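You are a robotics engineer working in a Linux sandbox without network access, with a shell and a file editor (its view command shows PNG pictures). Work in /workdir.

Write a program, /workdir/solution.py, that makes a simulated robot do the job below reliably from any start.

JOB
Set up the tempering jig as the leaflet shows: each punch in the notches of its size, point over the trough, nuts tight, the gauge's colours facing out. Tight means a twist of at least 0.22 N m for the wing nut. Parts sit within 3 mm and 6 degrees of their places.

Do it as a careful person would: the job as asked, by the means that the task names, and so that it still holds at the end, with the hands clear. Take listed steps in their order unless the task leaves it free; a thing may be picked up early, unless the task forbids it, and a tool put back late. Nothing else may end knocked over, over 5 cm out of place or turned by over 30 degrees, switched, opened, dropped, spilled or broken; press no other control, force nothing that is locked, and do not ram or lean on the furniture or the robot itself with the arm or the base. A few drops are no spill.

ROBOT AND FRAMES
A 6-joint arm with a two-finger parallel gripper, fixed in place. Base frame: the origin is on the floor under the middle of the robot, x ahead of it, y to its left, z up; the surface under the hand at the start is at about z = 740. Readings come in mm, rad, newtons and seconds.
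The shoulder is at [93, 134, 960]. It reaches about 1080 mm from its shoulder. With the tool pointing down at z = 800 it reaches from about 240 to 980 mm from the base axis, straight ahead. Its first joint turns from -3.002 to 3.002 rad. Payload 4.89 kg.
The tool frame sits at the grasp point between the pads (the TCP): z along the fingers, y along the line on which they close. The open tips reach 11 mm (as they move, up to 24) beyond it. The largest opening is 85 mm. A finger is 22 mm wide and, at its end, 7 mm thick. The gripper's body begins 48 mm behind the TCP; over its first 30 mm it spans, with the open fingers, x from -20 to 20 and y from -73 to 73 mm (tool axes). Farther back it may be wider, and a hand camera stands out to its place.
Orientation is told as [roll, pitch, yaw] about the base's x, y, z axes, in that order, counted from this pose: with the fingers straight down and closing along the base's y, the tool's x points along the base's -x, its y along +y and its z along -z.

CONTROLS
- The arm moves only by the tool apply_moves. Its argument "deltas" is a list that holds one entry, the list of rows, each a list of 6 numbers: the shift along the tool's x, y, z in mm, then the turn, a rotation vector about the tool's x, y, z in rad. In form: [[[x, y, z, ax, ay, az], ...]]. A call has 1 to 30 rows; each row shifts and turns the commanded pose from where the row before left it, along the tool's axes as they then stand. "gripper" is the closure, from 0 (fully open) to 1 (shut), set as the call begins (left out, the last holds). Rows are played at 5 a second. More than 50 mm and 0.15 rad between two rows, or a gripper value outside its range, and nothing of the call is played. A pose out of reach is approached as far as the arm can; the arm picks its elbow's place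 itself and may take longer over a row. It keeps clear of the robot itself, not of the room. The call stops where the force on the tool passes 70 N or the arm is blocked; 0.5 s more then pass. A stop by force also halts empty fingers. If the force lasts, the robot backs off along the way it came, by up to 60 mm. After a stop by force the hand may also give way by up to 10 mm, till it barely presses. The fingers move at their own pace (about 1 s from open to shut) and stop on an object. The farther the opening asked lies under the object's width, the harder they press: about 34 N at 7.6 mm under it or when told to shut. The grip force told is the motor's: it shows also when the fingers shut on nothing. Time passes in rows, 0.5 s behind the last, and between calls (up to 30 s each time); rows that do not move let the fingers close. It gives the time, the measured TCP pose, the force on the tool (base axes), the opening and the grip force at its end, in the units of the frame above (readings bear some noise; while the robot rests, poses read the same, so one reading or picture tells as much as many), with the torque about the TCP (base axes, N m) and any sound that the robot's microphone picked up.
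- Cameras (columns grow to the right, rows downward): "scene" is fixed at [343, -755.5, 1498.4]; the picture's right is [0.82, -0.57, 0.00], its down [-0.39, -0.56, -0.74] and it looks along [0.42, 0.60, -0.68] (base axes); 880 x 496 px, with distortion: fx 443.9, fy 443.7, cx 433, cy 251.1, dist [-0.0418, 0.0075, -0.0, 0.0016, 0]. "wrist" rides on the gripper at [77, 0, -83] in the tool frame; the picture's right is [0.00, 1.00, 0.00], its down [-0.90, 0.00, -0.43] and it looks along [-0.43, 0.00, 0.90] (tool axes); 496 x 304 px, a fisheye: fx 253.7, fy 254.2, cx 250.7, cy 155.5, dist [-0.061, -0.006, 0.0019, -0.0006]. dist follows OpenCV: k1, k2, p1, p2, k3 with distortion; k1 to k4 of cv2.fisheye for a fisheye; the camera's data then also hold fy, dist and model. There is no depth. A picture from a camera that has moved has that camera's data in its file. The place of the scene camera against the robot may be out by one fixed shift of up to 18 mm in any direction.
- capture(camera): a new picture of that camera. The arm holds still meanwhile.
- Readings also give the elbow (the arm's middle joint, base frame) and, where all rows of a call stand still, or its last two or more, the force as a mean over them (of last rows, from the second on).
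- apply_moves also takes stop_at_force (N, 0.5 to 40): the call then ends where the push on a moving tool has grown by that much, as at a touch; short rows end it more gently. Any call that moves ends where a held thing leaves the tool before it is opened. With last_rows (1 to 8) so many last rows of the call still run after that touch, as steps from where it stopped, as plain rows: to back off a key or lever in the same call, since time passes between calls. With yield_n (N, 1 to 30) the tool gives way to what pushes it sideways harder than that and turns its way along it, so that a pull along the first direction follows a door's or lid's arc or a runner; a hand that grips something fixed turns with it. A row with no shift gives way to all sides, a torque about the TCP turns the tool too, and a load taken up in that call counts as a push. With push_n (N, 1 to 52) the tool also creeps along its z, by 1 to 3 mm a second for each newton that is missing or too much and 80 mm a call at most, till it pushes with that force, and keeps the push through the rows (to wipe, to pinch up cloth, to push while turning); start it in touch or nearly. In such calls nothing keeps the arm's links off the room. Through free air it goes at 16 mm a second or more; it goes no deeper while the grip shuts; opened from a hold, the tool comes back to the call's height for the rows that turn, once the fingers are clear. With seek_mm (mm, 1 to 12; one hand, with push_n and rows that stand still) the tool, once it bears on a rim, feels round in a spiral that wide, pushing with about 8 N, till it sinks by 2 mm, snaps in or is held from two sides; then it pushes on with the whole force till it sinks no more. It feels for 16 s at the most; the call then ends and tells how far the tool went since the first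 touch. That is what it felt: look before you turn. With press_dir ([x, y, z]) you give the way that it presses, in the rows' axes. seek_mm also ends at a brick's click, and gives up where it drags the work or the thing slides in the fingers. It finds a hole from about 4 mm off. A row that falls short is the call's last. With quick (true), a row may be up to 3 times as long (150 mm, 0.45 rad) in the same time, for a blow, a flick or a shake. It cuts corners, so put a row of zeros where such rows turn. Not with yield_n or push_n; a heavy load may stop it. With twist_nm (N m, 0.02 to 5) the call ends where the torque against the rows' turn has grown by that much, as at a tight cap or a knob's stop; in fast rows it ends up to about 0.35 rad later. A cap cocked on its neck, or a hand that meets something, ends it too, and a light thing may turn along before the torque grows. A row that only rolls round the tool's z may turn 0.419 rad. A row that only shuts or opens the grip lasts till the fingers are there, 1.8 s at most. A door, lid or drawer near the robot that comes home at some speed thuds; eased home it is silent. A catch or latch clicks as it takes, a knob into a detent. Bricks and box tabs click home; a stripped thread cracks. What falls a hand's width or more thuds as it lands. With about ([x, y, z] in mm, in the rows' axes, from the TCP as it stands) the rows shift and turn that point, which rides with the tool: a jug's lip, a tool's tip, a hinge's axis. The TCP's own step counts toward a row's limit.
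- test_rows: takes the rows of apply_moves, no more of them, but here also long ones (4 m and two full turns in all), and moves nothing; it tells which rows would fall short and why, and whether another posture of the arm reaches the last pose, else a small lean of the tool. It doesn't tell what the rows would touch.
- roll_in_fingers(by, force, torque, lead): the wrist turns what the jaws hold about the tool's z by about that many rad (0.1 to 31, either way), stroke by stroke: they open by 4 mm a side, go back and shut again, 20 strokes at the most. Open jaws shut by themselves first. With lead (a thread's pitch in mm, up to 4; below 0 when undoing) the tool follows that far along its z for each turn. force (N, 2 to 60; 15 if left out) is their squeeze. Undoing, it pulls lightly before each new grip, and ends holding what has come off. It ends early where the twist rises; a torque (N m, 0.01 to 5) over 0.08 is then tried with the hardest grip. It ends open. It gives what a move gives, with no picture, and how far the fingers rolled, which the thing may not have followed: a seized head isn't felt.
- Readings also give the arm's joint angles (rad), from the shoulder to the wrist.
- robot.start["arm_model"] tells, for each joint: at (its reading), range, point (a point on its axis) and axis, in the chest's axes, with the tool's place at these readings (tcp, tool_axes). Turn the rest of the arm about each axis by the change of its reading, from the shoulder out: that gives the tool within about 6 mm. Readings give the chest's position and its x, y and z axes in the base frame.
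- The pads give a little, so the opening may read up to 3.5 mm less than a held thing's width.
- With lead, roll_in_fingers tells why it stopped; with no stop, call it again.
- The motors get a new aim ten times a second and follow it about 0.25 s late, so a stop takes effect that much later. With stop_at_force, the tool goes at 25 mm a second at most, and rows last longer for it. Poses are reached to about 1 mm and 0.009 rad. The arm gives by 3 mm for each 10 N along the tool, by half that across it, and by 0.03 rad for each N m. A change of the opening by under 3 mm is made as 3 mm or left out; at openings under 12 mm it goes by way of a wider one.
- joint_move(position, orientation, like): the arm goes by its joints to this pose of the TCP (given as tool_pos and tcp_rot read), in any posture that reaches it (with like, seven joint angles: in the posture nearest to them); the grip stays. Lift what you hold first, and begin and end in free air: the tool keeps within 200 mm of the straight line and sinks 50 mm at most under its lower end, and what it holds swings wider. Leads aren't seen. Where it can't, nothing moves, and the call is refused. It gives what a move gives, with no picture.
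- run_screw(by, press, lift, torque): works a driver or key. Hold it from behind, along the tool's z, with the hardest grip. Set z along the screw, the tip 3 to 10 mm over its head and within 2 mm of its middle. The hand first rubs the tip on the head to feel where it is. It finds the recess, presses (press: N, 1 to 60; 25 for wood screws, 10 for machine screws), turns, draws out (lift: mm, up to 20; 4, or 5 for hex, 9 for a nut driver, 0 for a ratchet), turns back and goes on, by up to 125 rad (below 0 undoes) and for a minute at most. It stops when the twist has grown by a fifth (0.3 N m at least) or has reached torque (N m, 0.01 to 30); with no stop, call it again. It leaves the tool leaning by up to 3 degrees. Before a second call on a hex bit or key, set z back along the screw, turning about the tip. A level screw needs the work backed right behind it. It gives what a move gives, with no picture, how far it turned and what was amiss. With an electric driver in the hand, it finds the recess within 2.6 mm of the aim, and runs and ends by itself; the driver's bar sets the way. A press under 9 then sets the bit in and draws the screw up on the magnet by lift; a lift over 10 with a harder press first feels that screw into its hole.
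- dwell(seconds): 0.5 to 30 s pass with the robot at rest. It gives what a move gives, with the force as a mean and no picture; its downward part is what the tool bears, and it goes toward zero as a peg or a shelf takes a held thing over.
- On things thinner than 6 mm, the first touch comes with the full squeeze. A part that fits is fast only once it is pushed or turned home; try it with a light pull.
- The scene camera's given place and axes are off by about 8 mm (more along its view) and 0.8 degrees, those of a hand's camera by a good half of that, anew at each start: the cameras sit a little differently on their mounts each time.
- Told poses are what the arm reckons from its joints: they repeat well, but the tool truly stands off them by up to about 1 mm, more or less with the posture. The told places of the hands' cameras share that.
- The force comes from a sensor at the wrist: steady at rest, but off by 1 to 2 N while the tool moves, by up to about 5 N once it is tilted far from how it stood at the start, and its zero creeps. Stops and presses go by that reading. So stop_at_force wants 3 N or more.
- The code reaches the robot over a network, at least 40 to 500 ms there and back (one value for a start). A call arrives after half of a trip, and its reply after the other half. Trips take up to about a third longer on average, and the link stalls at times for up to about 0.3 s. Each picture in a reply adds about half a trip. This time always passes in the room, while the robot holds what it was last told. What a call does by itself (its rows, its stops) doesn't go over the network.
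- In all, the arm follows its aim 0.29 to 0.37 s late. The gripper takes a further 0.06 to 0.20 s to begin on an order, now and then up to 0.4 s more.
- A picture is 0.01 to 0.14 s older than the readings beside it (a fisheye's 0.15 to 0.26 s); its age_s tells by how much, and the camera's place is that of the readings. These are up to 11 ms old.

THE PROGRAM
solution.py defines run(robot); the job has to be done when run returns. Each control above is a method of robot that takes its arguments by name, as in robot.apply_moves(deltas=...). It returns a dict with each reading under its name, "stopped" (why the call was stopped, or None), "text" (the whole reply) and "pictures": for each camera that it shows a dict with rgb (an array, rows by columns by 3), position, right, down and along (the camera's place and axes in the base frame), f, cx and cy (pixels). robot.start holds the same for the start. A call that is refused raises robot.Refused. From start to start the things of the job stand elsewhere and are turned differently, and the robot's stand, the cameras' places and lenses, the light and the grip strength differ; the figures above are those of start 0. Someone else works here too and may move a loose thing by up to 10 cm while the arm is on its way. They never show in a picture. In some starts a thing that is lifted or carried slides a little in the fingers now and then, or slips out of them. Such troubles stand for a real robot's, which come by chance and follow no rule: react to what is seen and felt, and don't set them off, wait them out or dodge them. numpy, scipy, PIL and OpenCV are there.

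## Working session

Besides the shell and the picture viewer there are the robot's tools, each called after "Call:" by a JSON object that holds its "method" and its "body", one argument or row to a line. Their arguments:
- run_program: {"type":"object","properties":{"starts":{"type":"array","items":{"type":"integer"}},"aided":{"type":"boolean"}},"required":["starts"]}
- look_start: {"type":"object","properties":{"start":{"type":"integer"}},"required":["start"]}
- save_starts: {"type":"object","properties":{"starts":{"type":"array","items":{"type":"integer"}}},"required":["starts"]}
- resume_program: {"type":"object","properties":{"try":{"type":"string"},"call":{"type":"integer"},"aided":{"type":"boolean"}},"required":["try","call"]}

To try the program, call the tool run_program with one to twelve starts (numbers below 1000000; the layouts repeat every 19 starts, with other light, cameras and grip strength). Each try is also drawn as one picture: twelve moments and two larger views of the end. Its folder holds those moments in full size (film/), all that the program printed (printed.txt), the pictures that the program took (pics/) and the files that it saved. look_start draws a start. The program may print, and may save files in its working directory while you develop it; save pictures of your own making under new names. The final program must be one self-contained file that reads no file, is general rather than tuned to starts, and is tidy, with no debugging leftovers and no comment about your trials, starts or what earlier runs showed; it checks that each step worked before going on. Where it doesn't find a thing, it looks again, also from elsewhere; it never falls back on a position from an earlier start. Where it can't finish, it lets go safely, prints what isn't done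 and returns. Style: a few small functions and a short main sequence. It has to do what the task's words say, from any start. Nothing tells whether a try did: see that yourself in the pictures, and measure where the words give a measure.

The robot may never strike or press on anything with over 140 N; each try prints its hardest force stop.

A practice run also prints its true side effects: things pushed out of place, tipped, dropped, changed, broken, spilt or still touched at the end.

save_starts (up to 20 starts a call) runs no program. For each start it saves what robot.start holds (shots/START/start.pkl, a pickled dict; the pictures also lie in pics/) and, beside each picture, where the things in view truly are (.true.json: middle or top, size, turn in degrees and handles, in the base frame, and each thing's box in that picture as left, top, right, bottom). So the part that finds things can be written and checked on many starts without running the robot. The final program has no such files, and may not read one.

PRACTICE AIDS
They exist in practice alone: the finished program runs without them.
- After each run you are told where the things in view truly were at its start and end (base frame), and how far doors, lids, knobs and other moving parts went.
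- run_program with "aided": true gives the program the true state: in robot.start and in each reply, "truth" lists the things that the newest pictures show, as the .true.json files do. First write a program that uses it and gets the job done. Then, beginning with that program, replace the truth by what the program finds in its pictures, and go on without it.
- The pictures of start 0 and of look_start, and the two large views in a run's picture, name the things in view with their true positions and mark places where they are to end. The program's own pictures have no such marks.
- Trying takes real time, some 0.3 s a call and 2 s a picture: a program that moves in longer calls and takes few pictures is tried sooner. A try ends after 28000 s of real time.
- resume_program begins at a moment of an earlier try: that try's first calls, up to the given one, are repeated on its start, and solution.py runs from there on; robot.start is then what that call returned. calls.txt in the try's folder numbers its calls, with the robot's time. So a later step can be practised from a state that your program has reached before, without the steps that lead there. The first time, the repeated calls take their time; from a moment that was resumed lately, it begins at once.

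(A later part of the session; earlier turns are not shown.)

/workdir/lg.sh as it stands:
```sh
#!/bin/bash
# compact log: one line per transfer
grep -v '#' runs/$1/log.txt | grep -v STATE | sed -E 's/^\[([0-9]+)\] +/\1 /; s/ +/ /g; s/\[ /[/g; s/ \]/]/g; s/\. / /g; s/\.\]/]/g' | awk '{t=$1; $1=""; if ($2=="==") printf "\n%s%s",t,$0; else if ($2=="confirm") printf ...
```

```bash
cd /workdir && cat src/g_planning.py
```

```text
# ---------------------------------------------------------------- planning

CRUISE, CARRY, STANDOFF, RELEASE, DETOUR = 60.0, 25.0, 55.0, 5.0, 5000.0
LIFTS = (0, 15, 35, 60, 90, 130, 180, 250, 320)


def box_gaps(points, middles, halves):
    """The distance from each box to the nearest point."""
    return np.linalg.norm(np.maximum(abs(points[:, None] - middles) - halves, 0), axis=2).min(0, initial=99)


def segment_gap(points, start, end):
    share = np.clip((points - start) @ (end - start) / np.sum((end - start) ** 2), 0, 1)
    return np.linalg.norm(points - start - share[:, None] * (end - start), axis=1).min(initial=999)


class Obstacles:
    """The table and some things on it, as points."""

    def __init__(self, things, table):
        self.floor = table.height
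        self.points = np.concatenate([apply(thing.pose, thing.kind.shape.cloud) for thing in things])
        self.tall = self.points[self.points[:, 2] > self.floor + 35][::3]
        self.tree = cKDTree(self.points)

    def hand_room(self, pose, opening, run_up=0.0):
        """Clearance of the hand at a pose and over a straight run up to it; the body is given more than the fingers."""
        middles, halves = hand_boxes(round(opening))
        middles, halves = middles - run_up / 2 * Z, halves + run_up / 2 * Z
        local = apply(inverse(pose), self.points[self.tree.query_ball_point(apply(pose, -60 * Z), 180)])
        local = local[(abs(local - (22, 0, -120)) < (100, 95, 165)).all(1)]
        lowest = apply(pose, box_corners(middles, halves))[..., 2].min(1)
        return (np.minimum(box_gaps(local, middles, halves), lowest - self.floor + 1) - 4 * (np.arange(14) < 4)).min()

    def arm_room(self, pose):
        """Clearance of the forearm and wrist; below zero where the pose is out of reach."""
        arm = posture(pose)
        if arm is None:
            return -1.0
        wrist, hand, side, link = arm['wrist'], arm['hand'], arm['side'], arm['link']
        links = ((arm['elbow'], wrist - 127 * side), (wrist - 147 * side, wrist),
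                 (wrist - 20 * link, hand + 10 * link), (hand - 20 * pose[:3, 2], hand + 100 * pose[:3, 2]))
        return min(min(segment_gap(self.tall, a, b), a[2] - self.floor, b[2] - self.floor) for a, b in links) - 54

    def load_room(self, shape, pose):
        points = apply(pose, shape.cloud[::3])
        return min(self.tree.query(points, distance_upper_bound=30)[0].min(), points[:, 2].min() - self.floor)


def vias(pose):
    """Tool poses over a pose, first those straight above it, then those moved in, out or stood upright."""
    inward, (lean, yaw) = unit((SHOULDER - pose[:3, 3]) * (1, 1, 0)), lean_and_yaw(pose)
    leans = [lean] + [0 * lean] * int(np.linalg.norm(lean) > 0.1)
    return [tool_pose(pose[:3, 3] + pull * inward + lift * Z, yaw, tilt)
            for tilt in leans for pull in (0, 60, 140, -80) for lift in LIFTS]


def route(start, end, opening, obstacles, load=None):
    """A free way between two tool poses that leaves vertically if it can, keeps well over the table and arrives
    vertically; None if there is none. A load is a shape and its pose in the tool."""
    def room(pose, loaded):
        if obstacles.arm_room(pose) < 0:
            return -1.0
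        return min(obstacles.hand_room(pose, opening), obstacles.load_room(load[0], pose @ load[1]) if loaded else 30)

    def toll(i, j):
        plumb, least = i < 2 and cost[i, j] < DETOUR, 30.0
        for pose in line(nodes[i], nodes[j], 15):
            least = min(least, room(pose, load and not plumb))
            if least < (-1 if plumb else 3) + 1e-6:
                return np.inf
        return 0 if plumb else 30 * max(0, 16 - least)

    nodes = [start, end] + vias(start) + vias(end)
    lowest = np.r_[[tip_length(opening) * Z], apply(load[1], load[0].corners) if load else [0 * Z]]
    low = np.array([apply(pose, lowest)[:, 2].min() < obstacles.floor + (CARRY if load else CRUISE) for pose in nodes])
    places = np.array([np.r_[pose[:3, 3], 100 * np.r_[lean_and_yaw(pose)]] for pose in nodes])
    cost = 20 + np.linalg.norm(places[:, None] - places, axis=2) * (1 + 2 * (low[:, None] | low))
    for i, first, aslant in ((0, 2, DETOUR), (1, 2 + len(vias(start)), np.inf)):
        cost[i] = cost[:, i] = cost[i] + aslant
        cost[i, first:first + len(LIFTS)] = cost[first:first + len(LIFTS), i] = 1 + np.array(LIFTS)
    for i in range(2, len(nodes)):
        if room(nodes[i], load) < 3:
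            cost[i] = cost[:, i] = np.inf
    paid = set()
    while True:
        path, before = [1], dijkstra(cost, indices=0, return_predecessors=True)[1]
        while path[0] > 0:
            path.insert(0, before[path[0]])
        if path[0] < 0:
            return None
        unpaid = {(min(edge), max(edge)) for edge in zip(path, path[1:])} - paid
        if not unpaid:
            return [nodes[i] for i in path[1:]]
        for i, j in unpaid:
            cost[i, j] = cost[j, i] = cost[i, j] + toll(i, j)
        paid |= unpaid


def grips(thing):
    """Where a thing can be held: the middle of the grip, the closing direction, the width, how far past the middle the
    tips may go, and a cost."""
    kind, up = thing.kind, thing.pose[2, :3]
    tips = unit(np.cross(up, Z)) if abs(up[1]) > 0.7 else X
    round_about = [np.array([np.cos(angle), np.sin(angle), 0]) for angle in np.arange(12) * PI / 12]
    along = ((0, 0), (-30, 1), (30, 1), (-60, 6), (60, 6))
    height = kind.shape.corners[:, 2].max()
    tooth = [((0, 0, height - below), X, 14.3, (4, 1), 15 - below / 2) for below in (3, 6, 9, 12)]
    if kind.name in PUNCHES:
        size, length, _ = PUNCHES[kind.name]
        return [((54 - length / 2 + x, 0, 0), turn(roll * X)[:3, 1], size, (6, 3), 0.1 * abs(x) + 8 * abs(roll))
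                for x in (0, -4, 4, -16, 16, -32, 32) for roll in (0, -0.2, 0.2)]
    return {
        'trough': [((x, 0, 12), Y, 54, (8, 5, 2), cost) for x, cost in along]
        + [((x, y, 12), Y, 3, (7,), cost + 2) for x, cost in along for y in (-25.5, 25.5)],
        'brick': [((1.15 * x, 0, 10), Y, 20, (5, 2), cost) for x, cost in along]
        + [((x, y, 8), Z, 16, (2.5,), cost) for x, cost in along for y in (-7, 7)],
        'steel comb': [((x, 0, 22), Y, 11, (12, 6), 2 * cost) for x, cost in along] + tooth,
        'copper comb': [((1.27 * x, 0, 11), Y, 20, (8, 4), 2 * cost) for x, cost in along] + tooth,
        'gauge': [((x / 2, 0, 22), Y, 12, (7, 3), cost) for x, cost in along]
        + [((x / 2, 0, 14), *across, (4, 1), cost + 8) for x, cost in along for across in ((Y, 12), (Z, 27.5))],
        'bar': [((0, 0, 15), Y, 10.6, (6, 3), 0)] + [((x, 0, 4), Y, 22, (2,), 8) for x in (-45, 45)]
        + [((0, y, 10.5), Z, 21, (3,), 8) for y in (-3, 3)],
        'cover': [((0, 0, 24), across, 19.4, (9, 5), abs(across[0])) for across in round_about]
        + [((x, 0, 7), Y, 40, (4,), 5) for x in (-30, 30)],
        'sleeve': [((0, 0, 34), across, 18, (9, 4), 0) for across in round_about]
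        + [((*3 * side * across[:2], 21.5), Z, 43, (5, 1), 10) for across in round_about[::3] for side in (-1, 1)],
        'collar': [((0, 0, 6), across, 23, (4, 2), 0) for across in round_about],
        'nut': [((0, 0, 18), tips, 39.5 - abs(tips[1]), (7.5, 5.5), 1), ((0, 0, 8), Y, 16.5, (4,), 0),
                ((0, 0, 10), Z, 20.5, (7, 5), 12)],
        'thermometer': [((0, 0, 5), across, 44.2, (9, 5, 2), 0) for across in round_about]
        + [((0, 0, 30), across, 5.5, (5, 2), 3) for across in round_about]
        + [(sign * 15 * across + 5 * Z, Z, 10, (3,), 3) for across in round_about for sign in (-1, 1)],
    }[kind.name]


@dataclass(eq=False)
class Grasp:
    """The tool's pose in the thing's axes, and the turn by which the closing fingers first square the thing."""
    tool: np.ndarray
    width: float
    opening: float
    cost: float
    squaring: np.ndarray

    def on(self, pose):
        return pose @ self.squaring @ self.tool


PITCHES = np.radians((0, -10, 10, -20, 20, -30, 30, -38, 38, -45, 45, -52, 52, -60, 60))
SQUARE, ASKEW = [(0, 0)], list(itertools.product((0, -0.35, 0.35, -0.7, 0.7, -1, 1), (0, -0.25, 0.25)))


def on_wing(thing):
    """Whether a thing is a nut that has rolled onto one wing, which only level finger tips on the table can catch."""
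    return thing.kind is NUT and abs(thing.pose[2, 0]) > 0.1


def grasps(thing, floor, slants):
    """All grasps on a thing as it lies. A slant is a yaw and a roll that the closing fingers give the thing."""
    lowest = apply(thing.pose, thing.kind.shape.corners)[:, 2].min()
    floor = lowest if lowest > floor + 4 else floor
    for (middle, across, width, depths, cost), (yaw, roll) in itertools.product(grips(thing), slants):
        centre, closing = apply(thing.pose, np.array(middle, float)), thing.pose[:3, :3] @ across
        slant = turn(yaw * Z) @ turn(roll * unit(np.cross(closing, Z)))
        pose, closing = shift(*centre) @ slant @ shift(*-centre) @ thing.pose, slant[:3, :3] @ closing
        if abs(closing[2]) > (0.45 if slants is SQUARE else 0.75) or (yaw and thing.kind.shape.radius > 50):
            continue
        down, squaring = unit(closing[2] * closing - Z), inverse(thing.pose) @ pose
        opening = width / np.cos(yaw) + 22 * np.tan(abs(yaw)) + 10 * abs(roll)
        fingers = box_corners(*hand_boxes(round(width + 4)))[[4, 9]].reshape(-1, 3)
        for sign in (-1, 1):
            axes = frame(np.c_[np.cross(sign * closing, down), sign * closing, down], centre)
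            for pitch in PITCHES[:1] if on_wing(thing) and not across[2] else PITCHES:
                level = axes @ turn(pitch * Y) @ shift(min(7, max(-7, 20 * np.sin(pitch))), 0, -tip_length(width))
                spare = (fingers @ level[2, :3]).min() + level[2, 3] - floor - (1 if thing.kind is NUT else 2)
                for depth in {min(depth, spare) for depth in depths if spare > min(depths) - 2}:
                    extra = 5 * pitch ** 2 + 0.4 * (depths[0] - depth) + 6 * abs(yaw) + 20 * closing[2] ** 2
                    yield Grasp(inverse(pose) @ shift(*depth * down) @ level, width, opening, cost + extra, squaring)


def strain(pose, room):
    """The cost of a tool pose for lack of room, reach and wrist roll."""
    arm = posture(pose)
    if arm['spare'] < 8 or abs(arm['roll']) > ROLL_LIMIT - 0.08:
        return np.inf
    return 12 / (room + 0.5) + 0.1 * max(0, 30 - arm['spare']) + 5 * max(0, abs(arm['roll']) - 2.2)


def picking(thing, grasp, obstacles):
    """The grasp with its opening and cost for the room round the thing; None if it is blocked."""
    pose = grasp.on(thing.pose)
    if any(obstacles.arm_room(other) < 0 for other in (pose, pose @ shift(z=-STANDOFF), raised(pose, 40))):
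        return None
    shut = obstacles.hand_room(pose, grasp.width)
    if shut < 0.3:
        return None
    own, choices = apply(inverse(pose) @ thing.pose, thing.kind.shape.cloud), []
    for gap in (14, 8):
        opening = min(85, grasp.opening + gap)
        middles, halves = hand_boxes(round(opening))
        if box_gaps(own, middles - 30 * Z, halves + 30 * Z).min() > 1.2:
            choices.append((min(obstacles.hand_room(pose, opening, STANDOFF), shut, gap / 2 - 1), opening))
    room, opening = max(choices, default=(0, 0))
    if room < 0.3 or min(obstacles.hand_room(raised(pose, lift), grasp.width) for lift in (20, 45)) < 0.3:
        return None
    end_unseen = thing.kind.name in ('trough', 'brick') and own[:, 0].max() > 88
    cost = grasp.cost + strain(pose, room) + 6 * end_unseen
    return replace(grasp, opening=opening, cost=cost) if cost < np.inf else None


def placing(pose, width, entry, obstacles):
    """The cost of coming straight down to a tool pose and letting go there; infinite if that is blocked."""
    if any(obstacles.arm_room(other) < 0 for other in (pose, raised(pose, entry + 30), pose @ shift(z=-STANDOFF))):
        return np.inf
    room = obstacles.hand_room(pose, width + RELEASE, STANDOFF)
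    if room > 0.8:
        room = min(room, *(obstacles.hand_room(raised(pose, lift), width) for lift in np.linspace(0, entry, 4)))
    return strain(pose, min(room, 6)) if room > 0.8 else np.inf


@dataclass(eq=False)
class Seat:
    """Where a kind belongs in the jig: the poses that will do, and how far above them it is clear of the jig."""
    kind: Kind
    poses: list
    entry: float


def transfers(thing, goals, entry, obstacles, slants=SQUARE, lean=1.1):
    """For each goal that a thing can be taken to, a grasp and that goal; roughly the best pair first."""
    options = list(grasps(thing, obstacles.floor, slants))
    downward = -np.reshape([grasp.tool[:3, 2] for grasp in options], (-1, 3)) @ np.array(goals)[:, 2, :3].T
    leans = np.arccos(np.clip(downward, -1, 1))
    least = np.where(leans < lean, 5 * leans ** 2 + np.reshape([grasp.cost for grasp in options], (-1, 1)), np.inf)
    picks, places, ready, served = {}, {}, {}, set()
    for index in np.argsort(least, None)[:np.isfinite(least).sum()]:
        i, j = np.unravel_index(index, least.shape)
        for _, k, m in sorted(ready.values()):
            if ready[m][0] < least[i, j] + 8:
                served.add(ready.pop(m)[2])
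                yield picks[k], goals[m]
        if i not in picks:
            picks[i] = picking(thing, options[i], obstacles)
        if picks[i] and j not in served:
            pose = goals[j] @ picks[i].tool
            key = tuple(np.round(pose[:3] * (20, 20, 20, 1)).ravel())
            if key not in places:
                places[key] = placing(pose, picks[i].width, entry, obstacles)
            cost = picks[i].cost + places[key] + 5 * leans[i, j] ** 2
            if cost < ready.get(j, [np.inf])[0]:
                ready[j] = cost, i, j
    yield from ((picks[k], goals[m]) for _, k, m in sorted(ready.values()))


def free_places(thing, tips, obstacles, table):
    """For three roomy spots on the table, within easy reach and near the thing, the poses in which it fits there."""
    kind, yaws = thing.kind, np.arange(12) * PI / 6
    spots = grid(AREA, 20.0).reshape(-1, 2)
    spots = spots[abs(np.linalg.norm(spots - SHOULDER[:2], axis=1) - 570) < 200]
    outline = kind.shape.points[::len(kind.shape.points) // 24]
    points = spots[:, None, None] + [apply(kind.resting(tips[0], 0, 0, yaw, 0), outline)[:, :2] for yaw in yaws]
    rooms = (cKDTree(obstacles.points[::3, :2]).query(points)[0] * table.bears(points, 40)).min(2)
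    worth = np.minimum(rooms, 90).mean(1) - 0.04 * np.linalg.norm(spots - thing.middle[:2], axis=1)
    for _ in range(3):
        best = np.where(rooms.max(1) > 12, worth, -np.inf).argmax()
        yield [kind.resting(tip, *spots[best], yaw, table.height) for yaw in yaws[rooms[best] > 12] for tip in tips]
        rooms[np.linalg.norm(spots - spots[best], axis=1) < 100] = 0


def stopovers(thing, like, obstacles, table, slants):
    """Pairs of a grasp and a free place on the table, first those in which the thing rests most like in a given pose."""
    if any(picking(thing, grasp, obstacles) for grasp in grasps(thing, obstacles.floor, slants)):
        for tips in sorted(thing.kind.ways_to_lie, key=lambda tips: -turn(tips[0])[2, :3] @ like[2, :3]):
            for goals in filter(None, free_places(thing, tips, obstacles, table)):
                yield from transfers(thing, goals, 20, obstacles, slants)


def first_step(thing, seat, obstacles, table, stops, slants=SQUARE):
    """A grasp and goal from which the seat is reached with that many stops on the table; None if there is none."""
    if stops == 0:
        return next(transfers(thing, seat.poses, seat.entry, obstacles, lean=0.02 if thing.kind is NUT else 0.8), None)
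    ways = stopovers(thing, seat.poses[0] if stops == 1 else thing.pose, obstacles, table, slants)
    for grasp, goal in itertools.islice(ways, 36):
        upright = thing.kind.resting(UPRIGHT, *goal[:2, 3], heading(goal[:3, 0]), table.height)
        if first_step(Thing(thing.kind, upright if goal[2, 2] > 0.7 else goal), seat, obstacles, table, stops - 1):
            return grasp, goal
    return None


def plan_transfer(thing, seat, obstacles, table):
    """A grasp and a goal for a thing, and whether that goal is the seat rather than a stop on the table."""
    for stops, slants in ((0, SQUARE), (1, SQUARE), (2, SQUARE), (1, ASKEW), (2, ASKEW)):
        plan = first_step(thing, seat, obstacles, table, stops, slants)
        if plan:
            return *plan, stops == 0
    return None


def seats(jig):
    """The seats in the leaflet's order."""
    def seat(name, x, y, z, entry, yaws=(PI / 2, -PI / 2), tips=(UPRIGHT,)):
        return Seat(KINDS[name], [jig @ shift(x, y, z) @ turn(yaw * Z) @ turn(tip) for yaw in yaws for tip in tips], entry)

    any_way, rolls = np.arange(24) * PI / 12, [roll * X for roll in (0, -0.2, 0.2)]
    punches = [seat(name, WALL_X - 1.4 - length / 2, side * place, PUNCH_TOP - size / 2, size - 2, (PI,), rolls)
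               for name, (size, length, place) in PUNCHES.items() for side in (-1, 1)]
    return [seat('trough', TROUGH_X, 0, PLATE, 5.3), seat('brick', COPPER_X, 0, PLATE, 24.1),
            seat('steel comb', STEEL_X, 0, PLATE, 16), seat('copper comb', COPPER_X, 0, PLATE + 16, 8.1), *punches,
            *(seat('sleeve', STUD_X, side * STUD_Y, PLATE, STUD_TOP - PLATE, any_way) for side in (-1, 1)),
            seat('bar', STUD_X, 0, BAR_LEVEL, STUD_TOP - BAR_LEVEL),
            *(seat('collar', STUD_X, side * STUD_Y, BAR_LEVEL + 7, STUD_TOP - BAR_LEVEL - 7, any_way) for side in (-1, 1)),
            *(seat('nut', STUD_X, side * STUD_Y, BAR_LEVEL + 16, STUD_TOP - BAR_LEVEL - 16, any_way) for side in (-1, 1)),
            seat('cover', PIN_X, 0, POST_TOP, PIN_TOP - POST_TOP), seat('gauge', GAUGE_X, 0, PLATE, 9.4, (PI / 2,)),
            seat('thermometer', PIN_X, 0, POST_TOP + 50, 39, any_way, (PI * X,))]
```

```bash
cd /workdir && cat src/h_bench.py src/i_handling.py src/j_main.py
```

```text
# ---------------------------------------------------------------- looking

CAMERA_PLACE, CAMERA_SIGHT = np.array([77.0, 0, -83]), unit(np.array([-0.43, 0, 0.903]))
SURVEY = ([tool_pose((410, y, 1015), 0, 0.15 * Y) for y in (330, 70, -190, -450, -700)]
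          + [tool_pose((620, y, 1015), 0, 0.1 * Y) for y in (-620, -400, -150, 100, 350)]
          + [tool_pose(SHOULDER + (810 * np.cos(pan), 810 * np.sin(pan), 55), pan)
             for pan in (0.55, 0.25, -0.05, -0.35, -0.58, -0.8)])
JIG_VIEWS = ((0, 0, 0, 250, 0), (20, 90, 0.3, 200, 0), (0, 80, PI / 2, 200, 0), (0, -80, -PI / 2, 200, 0),
             (20, -90, -0.3, 200, 0), (0, 0, 0, 200, -0.5), (0, 0, 0, 200, 0.5))
WIDE_OPEN, SURE = 85.0, 0.55
FREE = (3, 3, 3, 0.05, 0.05, 0.05)


def viewpoint(target, yaw, distance, pitch=0.0, lean=0.0):
    """The tool pose at which the wrist camera looks at a point; leaning away from the robot, it sees farther."""
    outward = unit((target - SHOULDER) * (1, 1, 0))
    axes = (turn(lean * np.cross(outward, Z)) @ turn(yaw * Z) @ turn(pitch * Y) @ DOWN)[:3, :3]
    return frame(axes, target - axes @ (distance * CAMERA_SIGHT + CAMERA_PLACE))


def displacement(kind, first, second):
    """How far a kind's corners lie apart between two poses, at the most."""
    return np.linalg.norm(apply(first, kind.shape.corners) - apply(second, kind.shape.corners), axis=1).max()


class Bench:
    """The arm, what is known of the table and the things on it, and the thing in the hand with its pose there."""

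    def __init__(self, robot):
        self.arm, self.camera = Arm(robot), Camera()
        self.jig, self.table, self.things = None, None, []
        self.load, self.held, self.first_hold = None, None, None

    def obstacles(self, without=None):
        return Obstacles([thing for thing in self.things if thing is not without], self.table)

    def neighbours(self, thing):
        return [other for other in self.things if other is not thing and other.kind is not PICKETS and
                np.linalg.norm(other.middle - thing.middle) < other.kind.shape.radius + thing.kind.shape.radius + 50]

    def on_jig(self, thing):
        return (abs(apply(inverse(self.jig.pose), thing.middle)[:2]) < (105, 155)).all()

    def missing(self):
        counts = {kind: kind.count - sum(thing.kind.family == kind.family for thing in self.things) for kind in KINDS.values()}
        return {kind: count for kind, count in counts.items() if count > 0}

    def snap(self):
        shot = self.arm.robot.capture(camera='wrist')['pictures']['wrist']
        return Picture(shot, self.arm.pose, self.arm.width, self.camera)

    def tour(self, poses):
        """Pictures from those poses that can be reached on straight lines."""
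        return [self.snap() for pose in poses if posture(pose) and self.arm.follow([pose], rest=2, opening=WIDE_OPEN)]

    def travel(self, pose, opening=None):
        """Takes the hand to a pose, round the things on the table; gently if it carries something."""
        way = route(self.arm.pose, pose, opening or self.arm.width, self.obstacles(self.load),
                    self.load and (self.load.kind.shape, self.held))
        if way is None:
            raise Trouble('there was no free way')
        if not self.arm.follow(way, 16.0 if self.load else 45.0, rest=2, opening=opening):
            raise Trouble('a move was cut short')

    def look_at(self, point, distance, count=3, side=0 * X):
        """Pictures of a point from different sides, or from one."""
        obstacles, pictures = self.obstacles(), []
        tall = [thing.model for thing in self.things if thing.kind in (*FIXTURES, PICKETS)]
        views = [viewpoint(point, yaw, distance, *slant) for yaw in np.arange(12) * PI / 6
                 for slant in ((0, 0), (-0.25, 0), (0.3, 0), (0, 0.35), (0, 0.6))]
        views = [view for view in views if obstacles.arm_room(view) > 10 and obstacles.hand_room(view, WIDE_OPEN) > 17]

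        def worth(view):
            eye = apply(view, CAMERA_PLACE)
            novelty = min([np.linalg.norm(eye - picture.pose[:3, 3]) for picture in pictures] + [0.6 * distance])
            return (novelty + 150 * unit(eye - point) @ side + 100 * unhidden(point[None], eye, tall)[0] - 40 * np.hypot(*view[:2, 2])
                    - 8 * abs(lean_and_yaw(view)[1] - lean_and_yaw(self.arm.pose)[1]))

        while views and len(pictures) < count:
            view = views.pop(int(np.argmax([worth(view) for view in views])))
            with contextlib.suppress(Trouble):
                self.travel(view, WIDE_OPEN)
                pictures.append(self.snap())
        return pictures

    def search(self, point, half, replacing=None):
        """Looks for the missing things in a square round a point, in place of a doubtful thing that lies there."""
        pictures = self.look_at(point, 150 + 0.8 * half)
        self.things = [thing for thing in self.things if thing is not replacing]
        if pictures:
            area = span(half, point[0]), span(half, point[1])
            self.things += find(self.missing(), pictures, area, self.table, self.things, 0.35)

    def seek(self, kinds, point, half, lost=None):
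        """Looks for a part of one of the kinds that may have fallen anyhow, in a square round a point."""
        pictures = self.look_at(point, 150 + 0.8 * half, 4)
        if not pictures:
            raise Trouble('there was no place to look from')
        self.things = [thing for thing in self.things if thing is not lost]
        guesses = [Thing(seat.kind, pose) for seat in seats(self.jig.pose) if seat.kind in kinds
                   for pose in seat.poses[:12:2] if np.linalg.norm(pose[:2, 3] - point[:2]) < half]
        if lost:
            falls = np.arange(0, lost.middle[2] - self.table.height, 12)
            guesses += [Thing(lost.kind, raised(lost.pose, -fall)) for fall in falls]
        ground = Ground(point, pictures, self.things, self.table)
        best = find_fallen(kinds, guesses, (span(half, point[0]), span(half, point[1])), ground)
        if best.merit > 0.33:
            self.things.append(best)

    def find_jig(self):
        """Finds the jig and the table, and calibrates the camera on the jig. Gives the pictures of the whole table."""
        survey = self.tour(SURVEY)
        self.camera.wood = commonest_wood(survey)
        self.jig = find_jig(survey)
        centre = self.jig.pose[:3, 3]
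        self.arm.follow([tool_pose((*centre[:2], 1015), 0)])
        views = [viewpoint(centre + (x, y, 20), *view) for x, y, *view in JIG_VIEWS]
        close = self.tour(raised(pose, max(0, centre[2] + 125 - pose[2, 3])) for pose in views)
        self.jig.pose = calibrate(*self.jig.model, close + nearest_views(survey, JIG, self.jig.pose))
        for picture in survey:
            picture.usable, picture.cache = picture.clear_of_hand(), {}
        self.table = Table(survey, self.jig.pose[2, 3])
        self.table.narrow(self.jig.middle, 660)
        self.things = [self.jig] + find(dict.fromkeys(FIXTURES, 1), survey, AREA, self.table, [self.jig])
        return survey

    def take_stock(self, survey=None):
        """Finds all loose parts afresh; looks closely at doubtful ones, and at whatever else shows while any is missing."""
        if survey is None:
            self.travel(SURVEY[0], WIDE_OPEN)
            survey = self.tour(SURVEY)
        self.things = [thing for thing in self.things if thing.placed or thing.kind.name not in KINDS]
        found = find(self.missing(), survey, AREA, self.table, self.things)
        self.things += found
        for thing in sorted(found, key=lambda thing: thing.merit):
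            if thing.merit < (SURE if thing.kind.stage > 1 else 0.4) or thing.kind in WOBBLES or thing.kind.name in PUNCHES:
                self.search(thing.middle, 20 + thing.kind.shape.radius, thing)
        on_jig = [(apply(self.jig.pose, y * Y), 110) for y in (-70, 70)]
        for place, half in [(place, 80) for place in leftovers(survey, self.table, self.things)[:12]] + on_jig:
            with contextlib.suppress(Trouble):
                if self.missing():
                    self.seek(list(self.missing()), place, half)

    def confirm(self, thing, limit):
        """Measures a thing again from where the hand is, and gives its pose; raises if it is not where it was."""
        others = [other.model for other in self.neighbours(thing)]
        pose, support = fit(*thing.model, [self.snap()], ON_TABLE, COARSE, others)
        if support < 0.35 or displacement(thing.kind, pose, thing.pose) > limit:
            raise Lost(thing, thing.middle)
        return pose

    def locate(self, thing, guesses, pictures):
        """Measures a thing that may lie anyhow near some first guesses. Tells whether it was seen."""
        others = [other.model for other in self.neighbours(thing)]
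        starts = [guess @ shift(x) for guess in guesses for x in (0, -4, 4, -9, 9)]
        pose, support = max((fit(thing.kind.shape, start, pictures, FREE, COARSE, others) for start in starts),
                            key=lambda found: found[1])
        if support > 0.42:
            thing.pose = pose
        return support > 0.42

    def face_colours(self, gauge):
        """Turns the gauge's model so that its y axis points out of the coloured face and its x axis to the warm end."""
        middle = gauge.kind.shape.middle
        faces = [(warming(gauge.pose, side, self.look_at(gauge.middle, 190, 1, side * gauge.pose[:3, 1])), side)
                 for side in (1, -1)]
        change, side = max(faces, key=lambda face: abs(face[0]))
        if abs(change) < 0.3:
            if abs(gauge.pose[2, 1]) < 0.7:
                raise Lost(gauge, gauge.middle)
            change, side = 1, -np.sign(gauge.pose[2, 1])
        axes = np.diag([np.sign(change), side, np.sign(change) * side])
        gauge.pose = gauge.pose @ frame(axes, middle - axes @ middle)


# ---------------------------------------------------------------- handling

TIGHT, PITCH = 0.45, 1.25


def pick(bench, thing, grasp):
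    """Takes a thing up, having checked from afar and from near that it lies as planned."""
    arm = bench.arm
    bench.travel(grasp.on(thing.pose) @ shift(z=-STANDOFF), grasp.opening)
    thing.pose, standoff = bench.confirm(thing, 5), arm.pose
    target = grasp.on(thing.pose)
    try:
        arm.follow([target @ shift(z=-40)], rest=0)
        arm.follow([target], step=5, rest=2, stop_at_force=6)
        bench.confirm(thing, 4)
        if np.linalg.norm(difference(target, arm.pose)[:3]) > 2.5:
            raise Lost(thing, thing.middle)
        if on_wing(thing):
            arm.follow([raised(arm.pose, -6)], step=0.8, stop_at_force=3)
        arm.grip(0)
        if not (-1 if thing.kind.name in PUNCHES else -3.5) < arm.width - grasp.width < 1.9:
            arm.grip(grasp.opening)
            raise Lost(thing, thing.middle)
    except Trouble:
        arm.follow([standoff], step=15)
        raise
    off = difference(arm.pose, target)
    bench.load, bench.held = thing, nudge(off * (1, 0, 1, 0, 1, 0)) @ inverse(grasp.tool)
    bench.first_hold = bench.snap(), bench.held
    arm.follow([raised(arm.pose, 12)], step=5, rest=0)
    check_load(bench)


def measure_load(bench):
    """Finds how the load sits in the fingers now, in case it has slid."""
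    picture, held = bench.first_hold
    motion, gain = track_slide(bench.load.kind.shape, held, picture, bench.snap())
    bench.held = motion @ held if gain > 1.3 else held


def lower(bench, goal, entry, allowed):
    """Lowers the load onto a goal, feeling for the way in if it catches more than the allowed height above it."""
    arm = bench.arm
    for _ in range(3):
        bench.travel(raised(goal @ inverse(bench.held), entry + 12))
        measure_load(bench)
        tool = goal @ inverse(bench.held)
        arm.follow([raised(tool, entry + 6)], step=5)
        arm.follow([raised(tool, -3)], step=2, stop_at_force=4)
        if arm.pose[2, 3] > tool[2, 3] + allowed and holding(bench):
            arm.play([np.zeros(6)] * 3, push_n=7, seek_mm=3, press_dir=list(-arm.pose[2, :3]))
            if arm.pose[2, 3] < tool[2, 3] + allowed:
                arm.follow([raised(tool, arm.pose[2, 3] - tool[2, 3] + 1.5)], step=2)
                arm.follow([raised(tool, -3)], step=1.5, stop_at_force=4)
        check_load(bench)
        if arm.pose[2, 3] < tool[2, 3] + allowed:
            return
        arm.follow([raised(arm.pose, entry + 12 + tool[2, 3] - arm.pose[2, 3])], step=5)
    raise Trouble(f'the {bench.load.kind.name} did not go in')


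def butt_up(bench, goal):
    """Slides a punch along its notches until its butt touches the jig's back wall."""
    arm, back = bench.arm, -goal[:3, 0]
    arm.follow([raised(arm.pose, 2.5)], step=1.5)
    arm.follow([shift(*8 * back) @ arm.aim], step=0.6, stop_at_force=4)
    arm.follow([shift(*-1.2 * back) @ arm.pose], step=1.5)
    arm.follow([raised(arm.aim, -5)], step=1, stop_at_force=4)


def holding(bench):
    return bench.arm.width > 1.5


def check_load(bench):
    if not holding(bench):
        raise Trouble(f'the {bench.load.kind.name} slipped')


def let_go(bench):
    """Opens the fingers a little and backs off. The load is taken to stay where it was held."""
    arm, thing = bench.arm, bench.load
    thing.pose, bench.load = arm.pose @ bench.held, None
    arm.grip(arm.width + RELEASE + 0.5)
    arm.follow([arm.pose @ shift(z=-STANDOFF)], step=15, rest=2)


def seated(thing, goal, height):
    """Whether a thing lies at a goal, or up to some height above it."""
    moved = apply(thing.pose, thing.kind.shape.corners) - apply(goal, thing.kind.shape.corners)
    aside = np.linalg.norm(thing.middle[:2] - apply(goal, thing.kind.shape.middle)[:2])
    return aside < 3 and abs(moved[:, 2]).max() < height and abs(moved[:, :2]).max() < 10


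def sits(bench, thing, goal):
    """Checks in pictures that a thing sits at its goal; if not, notes where it is."""
    middle = apply(goal, thing.kind.shape.middle)
    pictures = [bench.snap()] + bench.look_at(middle, 150 + 0.5 * thing.kind.shape.radius, 2)
    if not bench.locate(thing, (goal, thing.pose), pictures):
        raise Lost(thing, middle)
    if thing.kind is GAUGE:
        bench.face_colours(thing)
    return seated(thing, goal, 4)


def stroke(bench, nut):
    """The tool poses, wings along the pads, with the longest free clockwise turn round a nut."""
    obstacles, options = bench.obstacles(nut), []
    place = nut.pose[:3, 3] + (4 + tip_length(16.5)) * Z
    for start in heading(nut.pose[:3, 0]) + np.array([0, PI]):
        poses = [tool_pose(place, start - k * PI / 10) for k in range(11)]
        options.append(list(itertools.takewhile(
            lambda pose: obstacles.arm_room(pose) > 0 and abs(posture(pose)['roll']) < 2.7 and obstacles.hand_room(pose, 48) > 1, poses)))
    return max(options, key=len)


def screw_down(bench, nut):
    """Runs a nut down by its hub in half turns, then tightens it with the wings bearing on the edges of the pads."""
    arm = bench.arm
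    for count in range(32):
        poses = stroke(bench, nut)
        if len(poses) < 3:
            break
        if count == 0:
            bench.travel(raised(poses[0], 45), 48)
        arm.follow([raised(poses[0], PITCH / 2)], **({} if count else dict(step=5, stop_at_force=8)))
        slack = arm.reply['torque'][2]
        arm.grip(0)
        if not 13 < arm.width < 21:
            break
        free = arm.play([(0, 0, PITCH / 20, 0, 0, PI / 10)] * (len(poses) - 1) + [np.zeros(6)], twist_nm=0.15)
        twist = arm.reply['torque'][2] - slack
        while not free and twist < TIGHT and lean_and_yaw(arm.pose)[1] > lean_and_yaw(poses[-1])[1]:
            arm.play([(0, 0, 0, 0, 0, 0.07), np.zeros(6), np.zeros(6)])
            twist = arm.reply['torque'][2] - slack
        nut.pose = shift(*nut.pose[:3, 3]) @ turn((heading(arm.pose[:3, 0]) + 0.4 * (not free)) * Z)
        arm.grip(48)
        if twist >= TIGHT:
            arm.follow([raised(arm.pose, STANDOFF)], step=15, rest=2)
            return
    arm.grip(48)
    arm.follow([raised(arm.pose, STANDOFF)], step=15, rest=2)
    raise Lost(nut, nut.middle)


def drag(bench, thing):
    """Draws a part that cannot be gripped towards the open table, pressing on its top with the shut finger tips."""
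    arm, obstacles, cloud = bench.arm, bench.obstacles(thing), apply(thing.pose, thing.kind.shape.cloud)
    top = np.r_[thing.middle[:2], cloud[np.linalg.norm((cloud - thing.middle)[:, :2], axis=1) < 10, 2].max()]

    def crowding(way):
        gaps = [obstacles.tree.query(cloud[::3] + share * way)[0].min() for share in (0.15, 0.4, 0.7, 1)]
        return sum(10 / (gap + 0.5) for gap in gaps) + 0.02 * abs(np.linalg.norm(top + way - SHOULDER) - 570)

    for way, lean, yaw in itertools.product(sorted(ring(40, 0, 16), key=crowding)[:4],
                                            [0 * X, *ring(0.3, 0, 8), *ring(0.6, 0, 8)], np.arange(12) * PI / 6):
        touch = tool_pose(top, yaw, lean) @ shift(z=-tip_length(0))
        if all(placing(shift(*share * way) @ touch, 0, 20, obstacles) < np.inf for share in (0, 0.5, 1)):
            bench.travel(touch @ shift(z=-STANDOFF), 0)
            arm.follow([touch @ shift(z=4)], step=3, stop_at_force=4)
            arm.follow([shift(*way) @ arm.pose], step=3, push_n=7)
            arm.follow([arm.pose @ shift(z=-STANDOFF)], step=15, rest=2)
            return


def put_aside(bench):
    """Sets the load down on a free spot of the table, lying as nearly as it is held."""
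    thing, arm = bench.load, bench.arm
    obstacles, thing.pose = bench.obstacles(thing), arm.pose @ bench.held
    goals = [goal for tips in thing.kind.ways_to_lie for goals in free_places(thing, tips, obstacles, bench.table)
             for goal in goals]

    def cost(goal):
        tool = goal @ inverse(bench.held)
        return placing(tool, arm.width, 20, obstacles) + 20 * tool[2, 2] + (thing.pose[:3, :3] * -goal[:3, :3]).sum()

    if not goals:
        raise Trouble('there was no free place on the table')
    lower(bench, min(goals, key=cost), 8, 8)
    let_go(bench)


# ---------------------------------------------------------------- the job

def next_part(bench, kind):
    """A loose part of a kind: one that lies on the jig, or else the nearest to the robot."""
    def loose():
        return [thing for thing in bench.things if thing.kind is kind and not thing.placed]

    if not loose():
        bench.take_stock()
    if not loose():
        raise Trouble(f'no {kind.name} was found')
    return min(loose(), key=lambda thing: (not bench.on_jig(thing), np.linalg.norm(thing.middle - SHOULDER)))


def move(bench, thing, seat, allowed):
    """Takes a part to its seat and gives the goal there, or to a stop on the table and gives None."""
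    plan = plan_transfer(thing, seat, bench.obstacles(thing), bench.table)
    if plan is None:
        drag(bench, thing)
        raise Lost(thing, thing.middle)
    grasp, goal, final = plan
    pick(bench, thing, grasp)
    lower(bench, goal, *((seat.entry, allowed) if final else (8, 8)))
    if final and thing.kind.name in PUNCHES:
        butt_up(bench, goal)
    let_go(bench)
    if final:
        return goal
    bench.seek([thing.kind], thing.middle, 40, thing)
    return None


def advance(bench, seat):
    """Brings a part one step towards its seat; tells whether it now sits there."""
    thing, allowed = next_part(bench, seat.kind), 13 if seat.kind is NUT else 2.5
    if thing.kind is GAUGE:
        bench.face_colours(thing)
    goal = min(seat.poses, key=lambda pose: displacement(thing.kind, thing.pose, pose))
    if not seated(thing, goal, allowed):
        goal = move(bench, thing, seat, allowed)
        if goal is None:
            return False
    if thing.kind is NUT:
        thing.pose = goal
        screw_down(bench, thing)
        goal = thing.pose
    if not sits(bench, thing, goal):
        raise Trouble(f'the {thing.kind.name} does not sit in its place')
    thing.pose, thing.placed = goal, True
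    return True


def recover(bench, trouble):
    """Empties the hand and looks for what has slipped out of it or has been lost."""
    thing = bench.load
    if thing:
        bench.arm.play([np.zeros(6)] * 3)
        if holding(bench):
            put_aside(bench)
        else:
            thing.pose, bench.load = bench.arm.pose @ bench.held, None
        bench.seek([thing.kind], np.r_[thing.middle[:2], bench.table.height], 130, thing)
    elif isinstance(trouble, Lost):
        kinds = [kind for kind in KINDS.values() if kind.family == trouble.thing.kind.family]
        bench.seek(kinds, np.r_[trouble.place[:2], bench.table.height], 130, trouble.thing)


def fill(bench, seat):
    trouble = None
    for _ in range(12):
        try:
            recover(bench, trouble)
            trouble = None
            if advance(bench, seat):
                return
        except Trouble as error:
            trouble = error
    raise trouble or Trouble(f'the {seat.kind.name} did not reach its place')


def stand_back(bench):
    """Sets down whatever is still held, and raises the hand."""
    arm = bench.arm
    if bench.load and holding(bench):
        with contextlib.suppress(Trouble):
            put_aside(bench)
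    if bench.load and holding(bench):
        arm.follow([raised(arm.pose, bench.table.height - arm.pose[2, 3])], step=4, stop_at_force=4)
        let_go(bench)
    arm.follow([raised(arm.pose, max(0, 1000 - arm.pose[2, 3]))])


def run(robot):
    bench, todo = Bench(robot), None
    try:
        bench.take_stock(bench.find_jig())
        todo = seats(bench.jig.pose)
        while todo:
            fill(bench, todo[0])
            todo.pop(0)
        print('The jig is set up.')
    except (Trouble, robot.Refused) as trouble:
        print(f'Stopped: {trouble}. Not done:', ', '.join(seat.kind.name for seat in todo) if todo else 'everything')
    stand_back(bench)
```

```bash
cd /workdir && cat build.py dev/harness.py dev/trace.py lg3.sh t9.py
```

```text
import sys,glob
# usage: build.py [module letters] [dev files...]
letters=sys.argv[1]
s=''.join(open(f).read() for f in sorted(glob.glob('src/*.py')) if f[4] in letters or letters=='all')
open('lib.py','w').write(s)
for f in sys.argv[2:]: s+='\n\n'+open(f).read()
open('solution.py','w').write(s)
import pickle,time,os
np.set_printoptions(suppress=True,linewidth=170,precision=2)
class Spy:
    """dev only: logs every call"""
    def __init__(s,robot,n=0):
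        s.r=robot;s.start=robot.start;s.Refused=robot.Refused;s.n=n;s.f=open('log.txt','w');s.t0=time.time();s.pics=[];s.last=s.start
    def __getattr__(s,name):
        fn=getattr(s.r,name)
        def call(**kw):
            o=fn(**kw);s.n+=1
            k={a:b for a,b in kw.items() if a not in('deltas','camera')}
            if 'deltas' in kw:
                d=np.array(kw['deltas'][0]);k['rows']=len(d);k['sum']=d.sum(0).round(2).tolist()
            if name=='capture':
                s.pics.append(dict(n=s.n,pic=o['pictures'][kw['camera']],pos=s.last['tool_pos'],rot=s.last['tcp_rot'],width=s.last['gripper_width'],truth=o.get('truth')))
                s.log(f"#{s.n} capture {len(s.pics)-1}")
            elif 'tool_pos' in o:
                extra={a:o[a] for a in o if a[:6]!="joints" and a not in ('time_s','tool_pos','tcp_rot','wrist_force','torque','gripper_width','grasp_force','joint angles','elbow','chest position','chest axes','text','pictures','truth','stopped')}
                s.log(f"#{s.n} t{o['time_s']:.0f} {name[:5]} {k} -> p{o['tool_pos']} r{o['tcp_rot']} F{o['wrist_force']} M{o['torque']} w{o['gripper_width']} g{o['grasp_force']} {o['stopped'] or ''} {extra or ''}")
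                s.last=o
            return o
        return call
    def log(s,*a): print(f'[{time.time()-s.t0:.0f}]',*a,file=s.f,flush=True)
def allkinds(): return {k.name:k for k in [JIG,PICKETS,*FIXTURES,*KINDS.values()]}
def save_state(b,name):
    pickle.dump(dict(n=b.arm.robot.n,things=[(t.kind.name,t.pose,t.merit,t.placed) for t in b.things],mount=b.camera.mount,wood=b.camera.wood,height=b.table.height,outline=b.table.outline),open(name+'.pkl','wb'))
    b.arm.robot.log('STATE',name,'call',b.arm.robot.n)
def load_state(b,path):
    d=pickle.load(open(path,'rb'));K=allkinds()
    b.things=[Thing(K[n],p,m,pl) for n,p,m,pl in d['things']];b.jig=b.things[0];b.camera.mount=d['mount'];b.camera.wood=d['wood']
    b.table=Table.__new__(Table);b.table.height=d['height'];b.table.outline=d['outline'];b.arm.robot.n=d['n']
SPY=None;RESUME=None;SKIP=();GOON=False;NOSLIDE=False
def E(a,b): return (difference(a,b)*(1,1,1,1e3,1e3,1e3)).round(1)
def hook(owner,name,before=None,after=None):
    g=owner if isinstance(owner,dict) else None
    fn=g[name] if g is not None else getattr(owner,name)
    def w(*a,**k):
        c=before(*a,**k) if before else None
        try: r=fn(*a,**k)
        except Trouble as e:
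            if not getattr(e,'told',0): SPY.log('!!',name,repr(e),LASTFIT and round(LASTFIT[-1][1],2));e.told=1
            raise
        if after: after(r,c,*a,**k)
        return r
    if g is not None: g[name]=w
    else: setattr(owner,name,w)
G=globals()
LASTFIT=[]
hook(G,'fit',None,lambda r,c,*a,**k:(LASTFIT.append(r),LASTFIT.__delitem__(slice(0,-40))))
def tl(F): return ' '.join(f'{t.kind.name}{t.middle.round().astype(int).tolist()}:{t.merit:.2f}'+(f'/{np.degrees(np.arccos(t.pose[2,2])):.0f}/{np.degrees(np.arcsin(t.pose[2,0])):.0f}' if t.kind in WOBBLES else '') for t in F)
hook(G,'find',None,lambda r,c,w,*a,**k:SPY.log('find',[k.name for k in w] if len(w)<5 else len(w),'->',tl(r if len(r)<5 else sorted(r,key=lambda t:t.merit)[:3]),len(r)))
hook(Bench,'confirm',None,lambda r,c,b,t,l:SPY.log('  confirm',E(t.pose,r),round(LASTFIT[-1][1],2)))
hook(Bench,'take_stock',None,lambda r,c,b,*a:(SPY.log('stock missing',[k.name for k in b.missing()]),save_state(b,f'stock{SPY.n}')))
hook(Bench,'face_colours',lambda b,t:t.pose,lambda r,c,b,t:SPY.log('  colours flip',not np.allclose(c,t.pose)))
hook(G,'warming',None,lambda r,c,*a:SPY.log('  warming',round(float(r),2)))
def fallen(r,c,kinds,guesses,area,g):
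    SPY.log('fallen',tl([r]),r.pose[2,:3].round(2),np.round(r.parts,2))
    pickle.dump(dict(kinds=[k.name for k in kinds],guesses=[(t.kind.name,t.pose) for t in guesses],area=area,caps=list(range(len(SPY.pics)-len(g.pictures),len(SPY.pics))),known=[(t.kind.name,t.pose) for t in g.known],best=(r.kind.name,r.pose,r.merit),mount=g.pictures[0].camera.mount,wood=g.pictures[0].camera.wood,height=g.table.height),open(f'seek{SPY.n}.pkl','wb'))
hook(G,'find_fallen',None,fallen)
def ln(T): return int(np.degrees(np.linalg.norm(lean_and_yaw(T)[0])))
hook(G,'plan_transfer',None,lambda r,c,t,*a:SPY.log('==',t.kind.name,t.middle.round(),r and (r[2],round(r[0].width,1),round(r[0].opening),ln(r[0].on(t.pose)),ln(r[1]@r[0].tool),r[1][:3,3].round().tolist())))
def picked(r,c,b,t,g):
    SPY.log('  picked w',b.arm.width);SPY.pics[-1].update(role='ref',kind=t.kind.name,held=b.held)
hook(G,'pick',None,picked)
def tracked(r,c,*a):
    SPY.log('  load',E(shift(z=18),r[0]@shift(z=18))[[0,2,4]],round(r[1],2),'SLID' if r[1]>1.3 else '');SPY.pics[-1].update(role='load')
hook(G,'track_slide',None,tracked)
hook(G,'lower',None,lambda r,c,b,g,*a:SPY.log('  lowered',E(g,b.arm.pose@b.held)))
hook(G,'sits',None,lambda r,c,b,t,g:SPY.log('  sits',r,E(g,t.pose),round(max(f[1] for f in LASTFIT[-10:]),2)))
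hook(G,'screw_down',None,lambda r,c,b,t:SPY.log('  screwed'))
hook(G,'advance');hook(G,'recover',lambda b,t:t and SPY.log('recover',t,b.arm.pose[:3,3],b.arm.width))
FILLED=[0]
def filled(r,c,b,s): FILLED[0]+=1;save_state(b,f's{FILLED[0]}')
hook(G,'fill',None,filled)
real_run=run
def run(robot):
    global SPY
    SPY=Spy(robot)
    se=G['seats'];n=0
    if RESUME:
        Bench.find_jig=lambda b:load_state(b,RESUME) or 'resumed'
        ts=Bench.take_stock;Bench.take_stock=lambda b,s=None:None if s=='resumed' else ts(b,s)
        n=FILLED[0]=sum(t[3] for t in pickle.load(open(RESUME,'rb'))['things'])
    G['seats']=lambda j:[s for s in se(j) if s.kind.name not in SKIP][n:]
    count=[0];ts2=Bench.take_stock
    def limited(b,s=None):
        count[0]+=1
        if count[0]>3: raise Trouble('dev: too many surveys')
        return ts2(b,s)
    Bench.take_stock=limited
    try: real_run(SPY)
    finally: pickle.dump(SPY.pics,open('pics.pkl','wb'))
hook(G,'butt_up',None,lambda r,c,b,g:SPY.log('  butt',E(g,b.arm.pose@b.held)[:3]))
hook(G,'drag',lambda b,t:SPY.log('  drag'))
#!/bin/bash
# very compact: drops, finds, troubles
for r in "$@"; do echo "#### $r"; ./lg.sh $r | tail -n +${FROM:-2} | sed -E "s/np.float64//g; s/\| !! advance Trouble\('dev drop'\)[^|]*\| recover[^|]*//; s/\|c [0-9.]+ \|c [0-9.]+ //; s/\| load [^|S]*\|/|/g; s/\| sits True[^|]*/|OK/; s/\|low[^|]*//g; s/\| butt[^|]*//; s/, \[[0-9., -]+\]\)/)/; s/\] \[[0-9. -]+\] ?(\||$)/]\1/g; s/\| find \[[^]]*punch[^]]*\] -> [a-z]+ punch\[[^|]*//g; s/\| recover [^|]*//g" | cut -c1-${W:-330} | uniq -f1; done
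from dv import *
import sys
def desc(T):
    l,y=lean_and_yaw(T);return f'{np.degrees(np.linalg.norm(l)):.0f}'
def work(s):
    cv2.setNumThreads(1)
    d=pickle.load(open(f'tmp/old/found{s}.pkl','rb'));K={k.name:k for k in [JIG,PICKETS,*FIXTURES,*KINDS.values()]}
    F=[Thing(K[n],p,m) for n,p,m in d['things']];T=d['outline'];out=[];t0=time.time();here=tool_pose((600,0,1000),0)
    for seat in seats(F[0].pose):
        c=[f for f in F if f.kind is seat.kind and not f.placed]
        if not c: out.append(seat.kind.name+':MISSING');continue
        th=min(c,key=lambda f:np.linalg.norm(f.middle-SHOULDER));O=Obstacles([f for f in F if f is not th],T);txt=seat.kind.name[:4]+':'
        for k in range(4):
            t=time.time();p=plan_transfer(th,seat,O,T)
            if p is None: txt+=f'NOPLAN{th.middle[:2].round()}';break
            g,goal,fin=p;a=g.on(th.pose);b=goal@g.tool
            r1=route(here,a@shift(z=-STANDOFF),g.opening,Obstacles(F,T));r2=route(a,raised(b,seat.entry+15 if fin else 20),g.width,O,(th.kind.shape,inverse(g.tool)))
            here=b@shift(z=-STANDOFF)
            txt+=f"{desc(a)}/{desc(b)}"+('' if r1 else '!R1')+('' if r2 else '!R2')+(f'w{g.width:.0f}' if th.kind.name in('trough','thermometer','nut') else '')+('s' if not np.allclose(g.squaring,np.eye(4)) else '')+(f'({time.time()-t:.0f}s)' if time.time()-t>8 else '')+('' if fin else '>');th.pose=goal
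            if fin:break
        th.pose=th.pose if p and fin else seat.poses[0];th.placed=True
        if not txt.endswith(':0/0'): out.append(txt)
    print(s,round(time.time()-t0),' '.join(out),flush=True)
if __name__=='__main__':
    from multiprocessing import Pool
    Pool(2).map(work,list(eval(sys.argv[1])),1)
```

```bash
cd /workdir && export OMP_NUM_THREADS=1 OPENBLAS_NUM_THREADS=1 && python build.py all dev/harness.py dev/trace.py && python -c "import solution" && (nice python t9.py 'range(19)' > tmp/t9.out 2>&1 &) ; sleep 1
```

```text
(no output)
```

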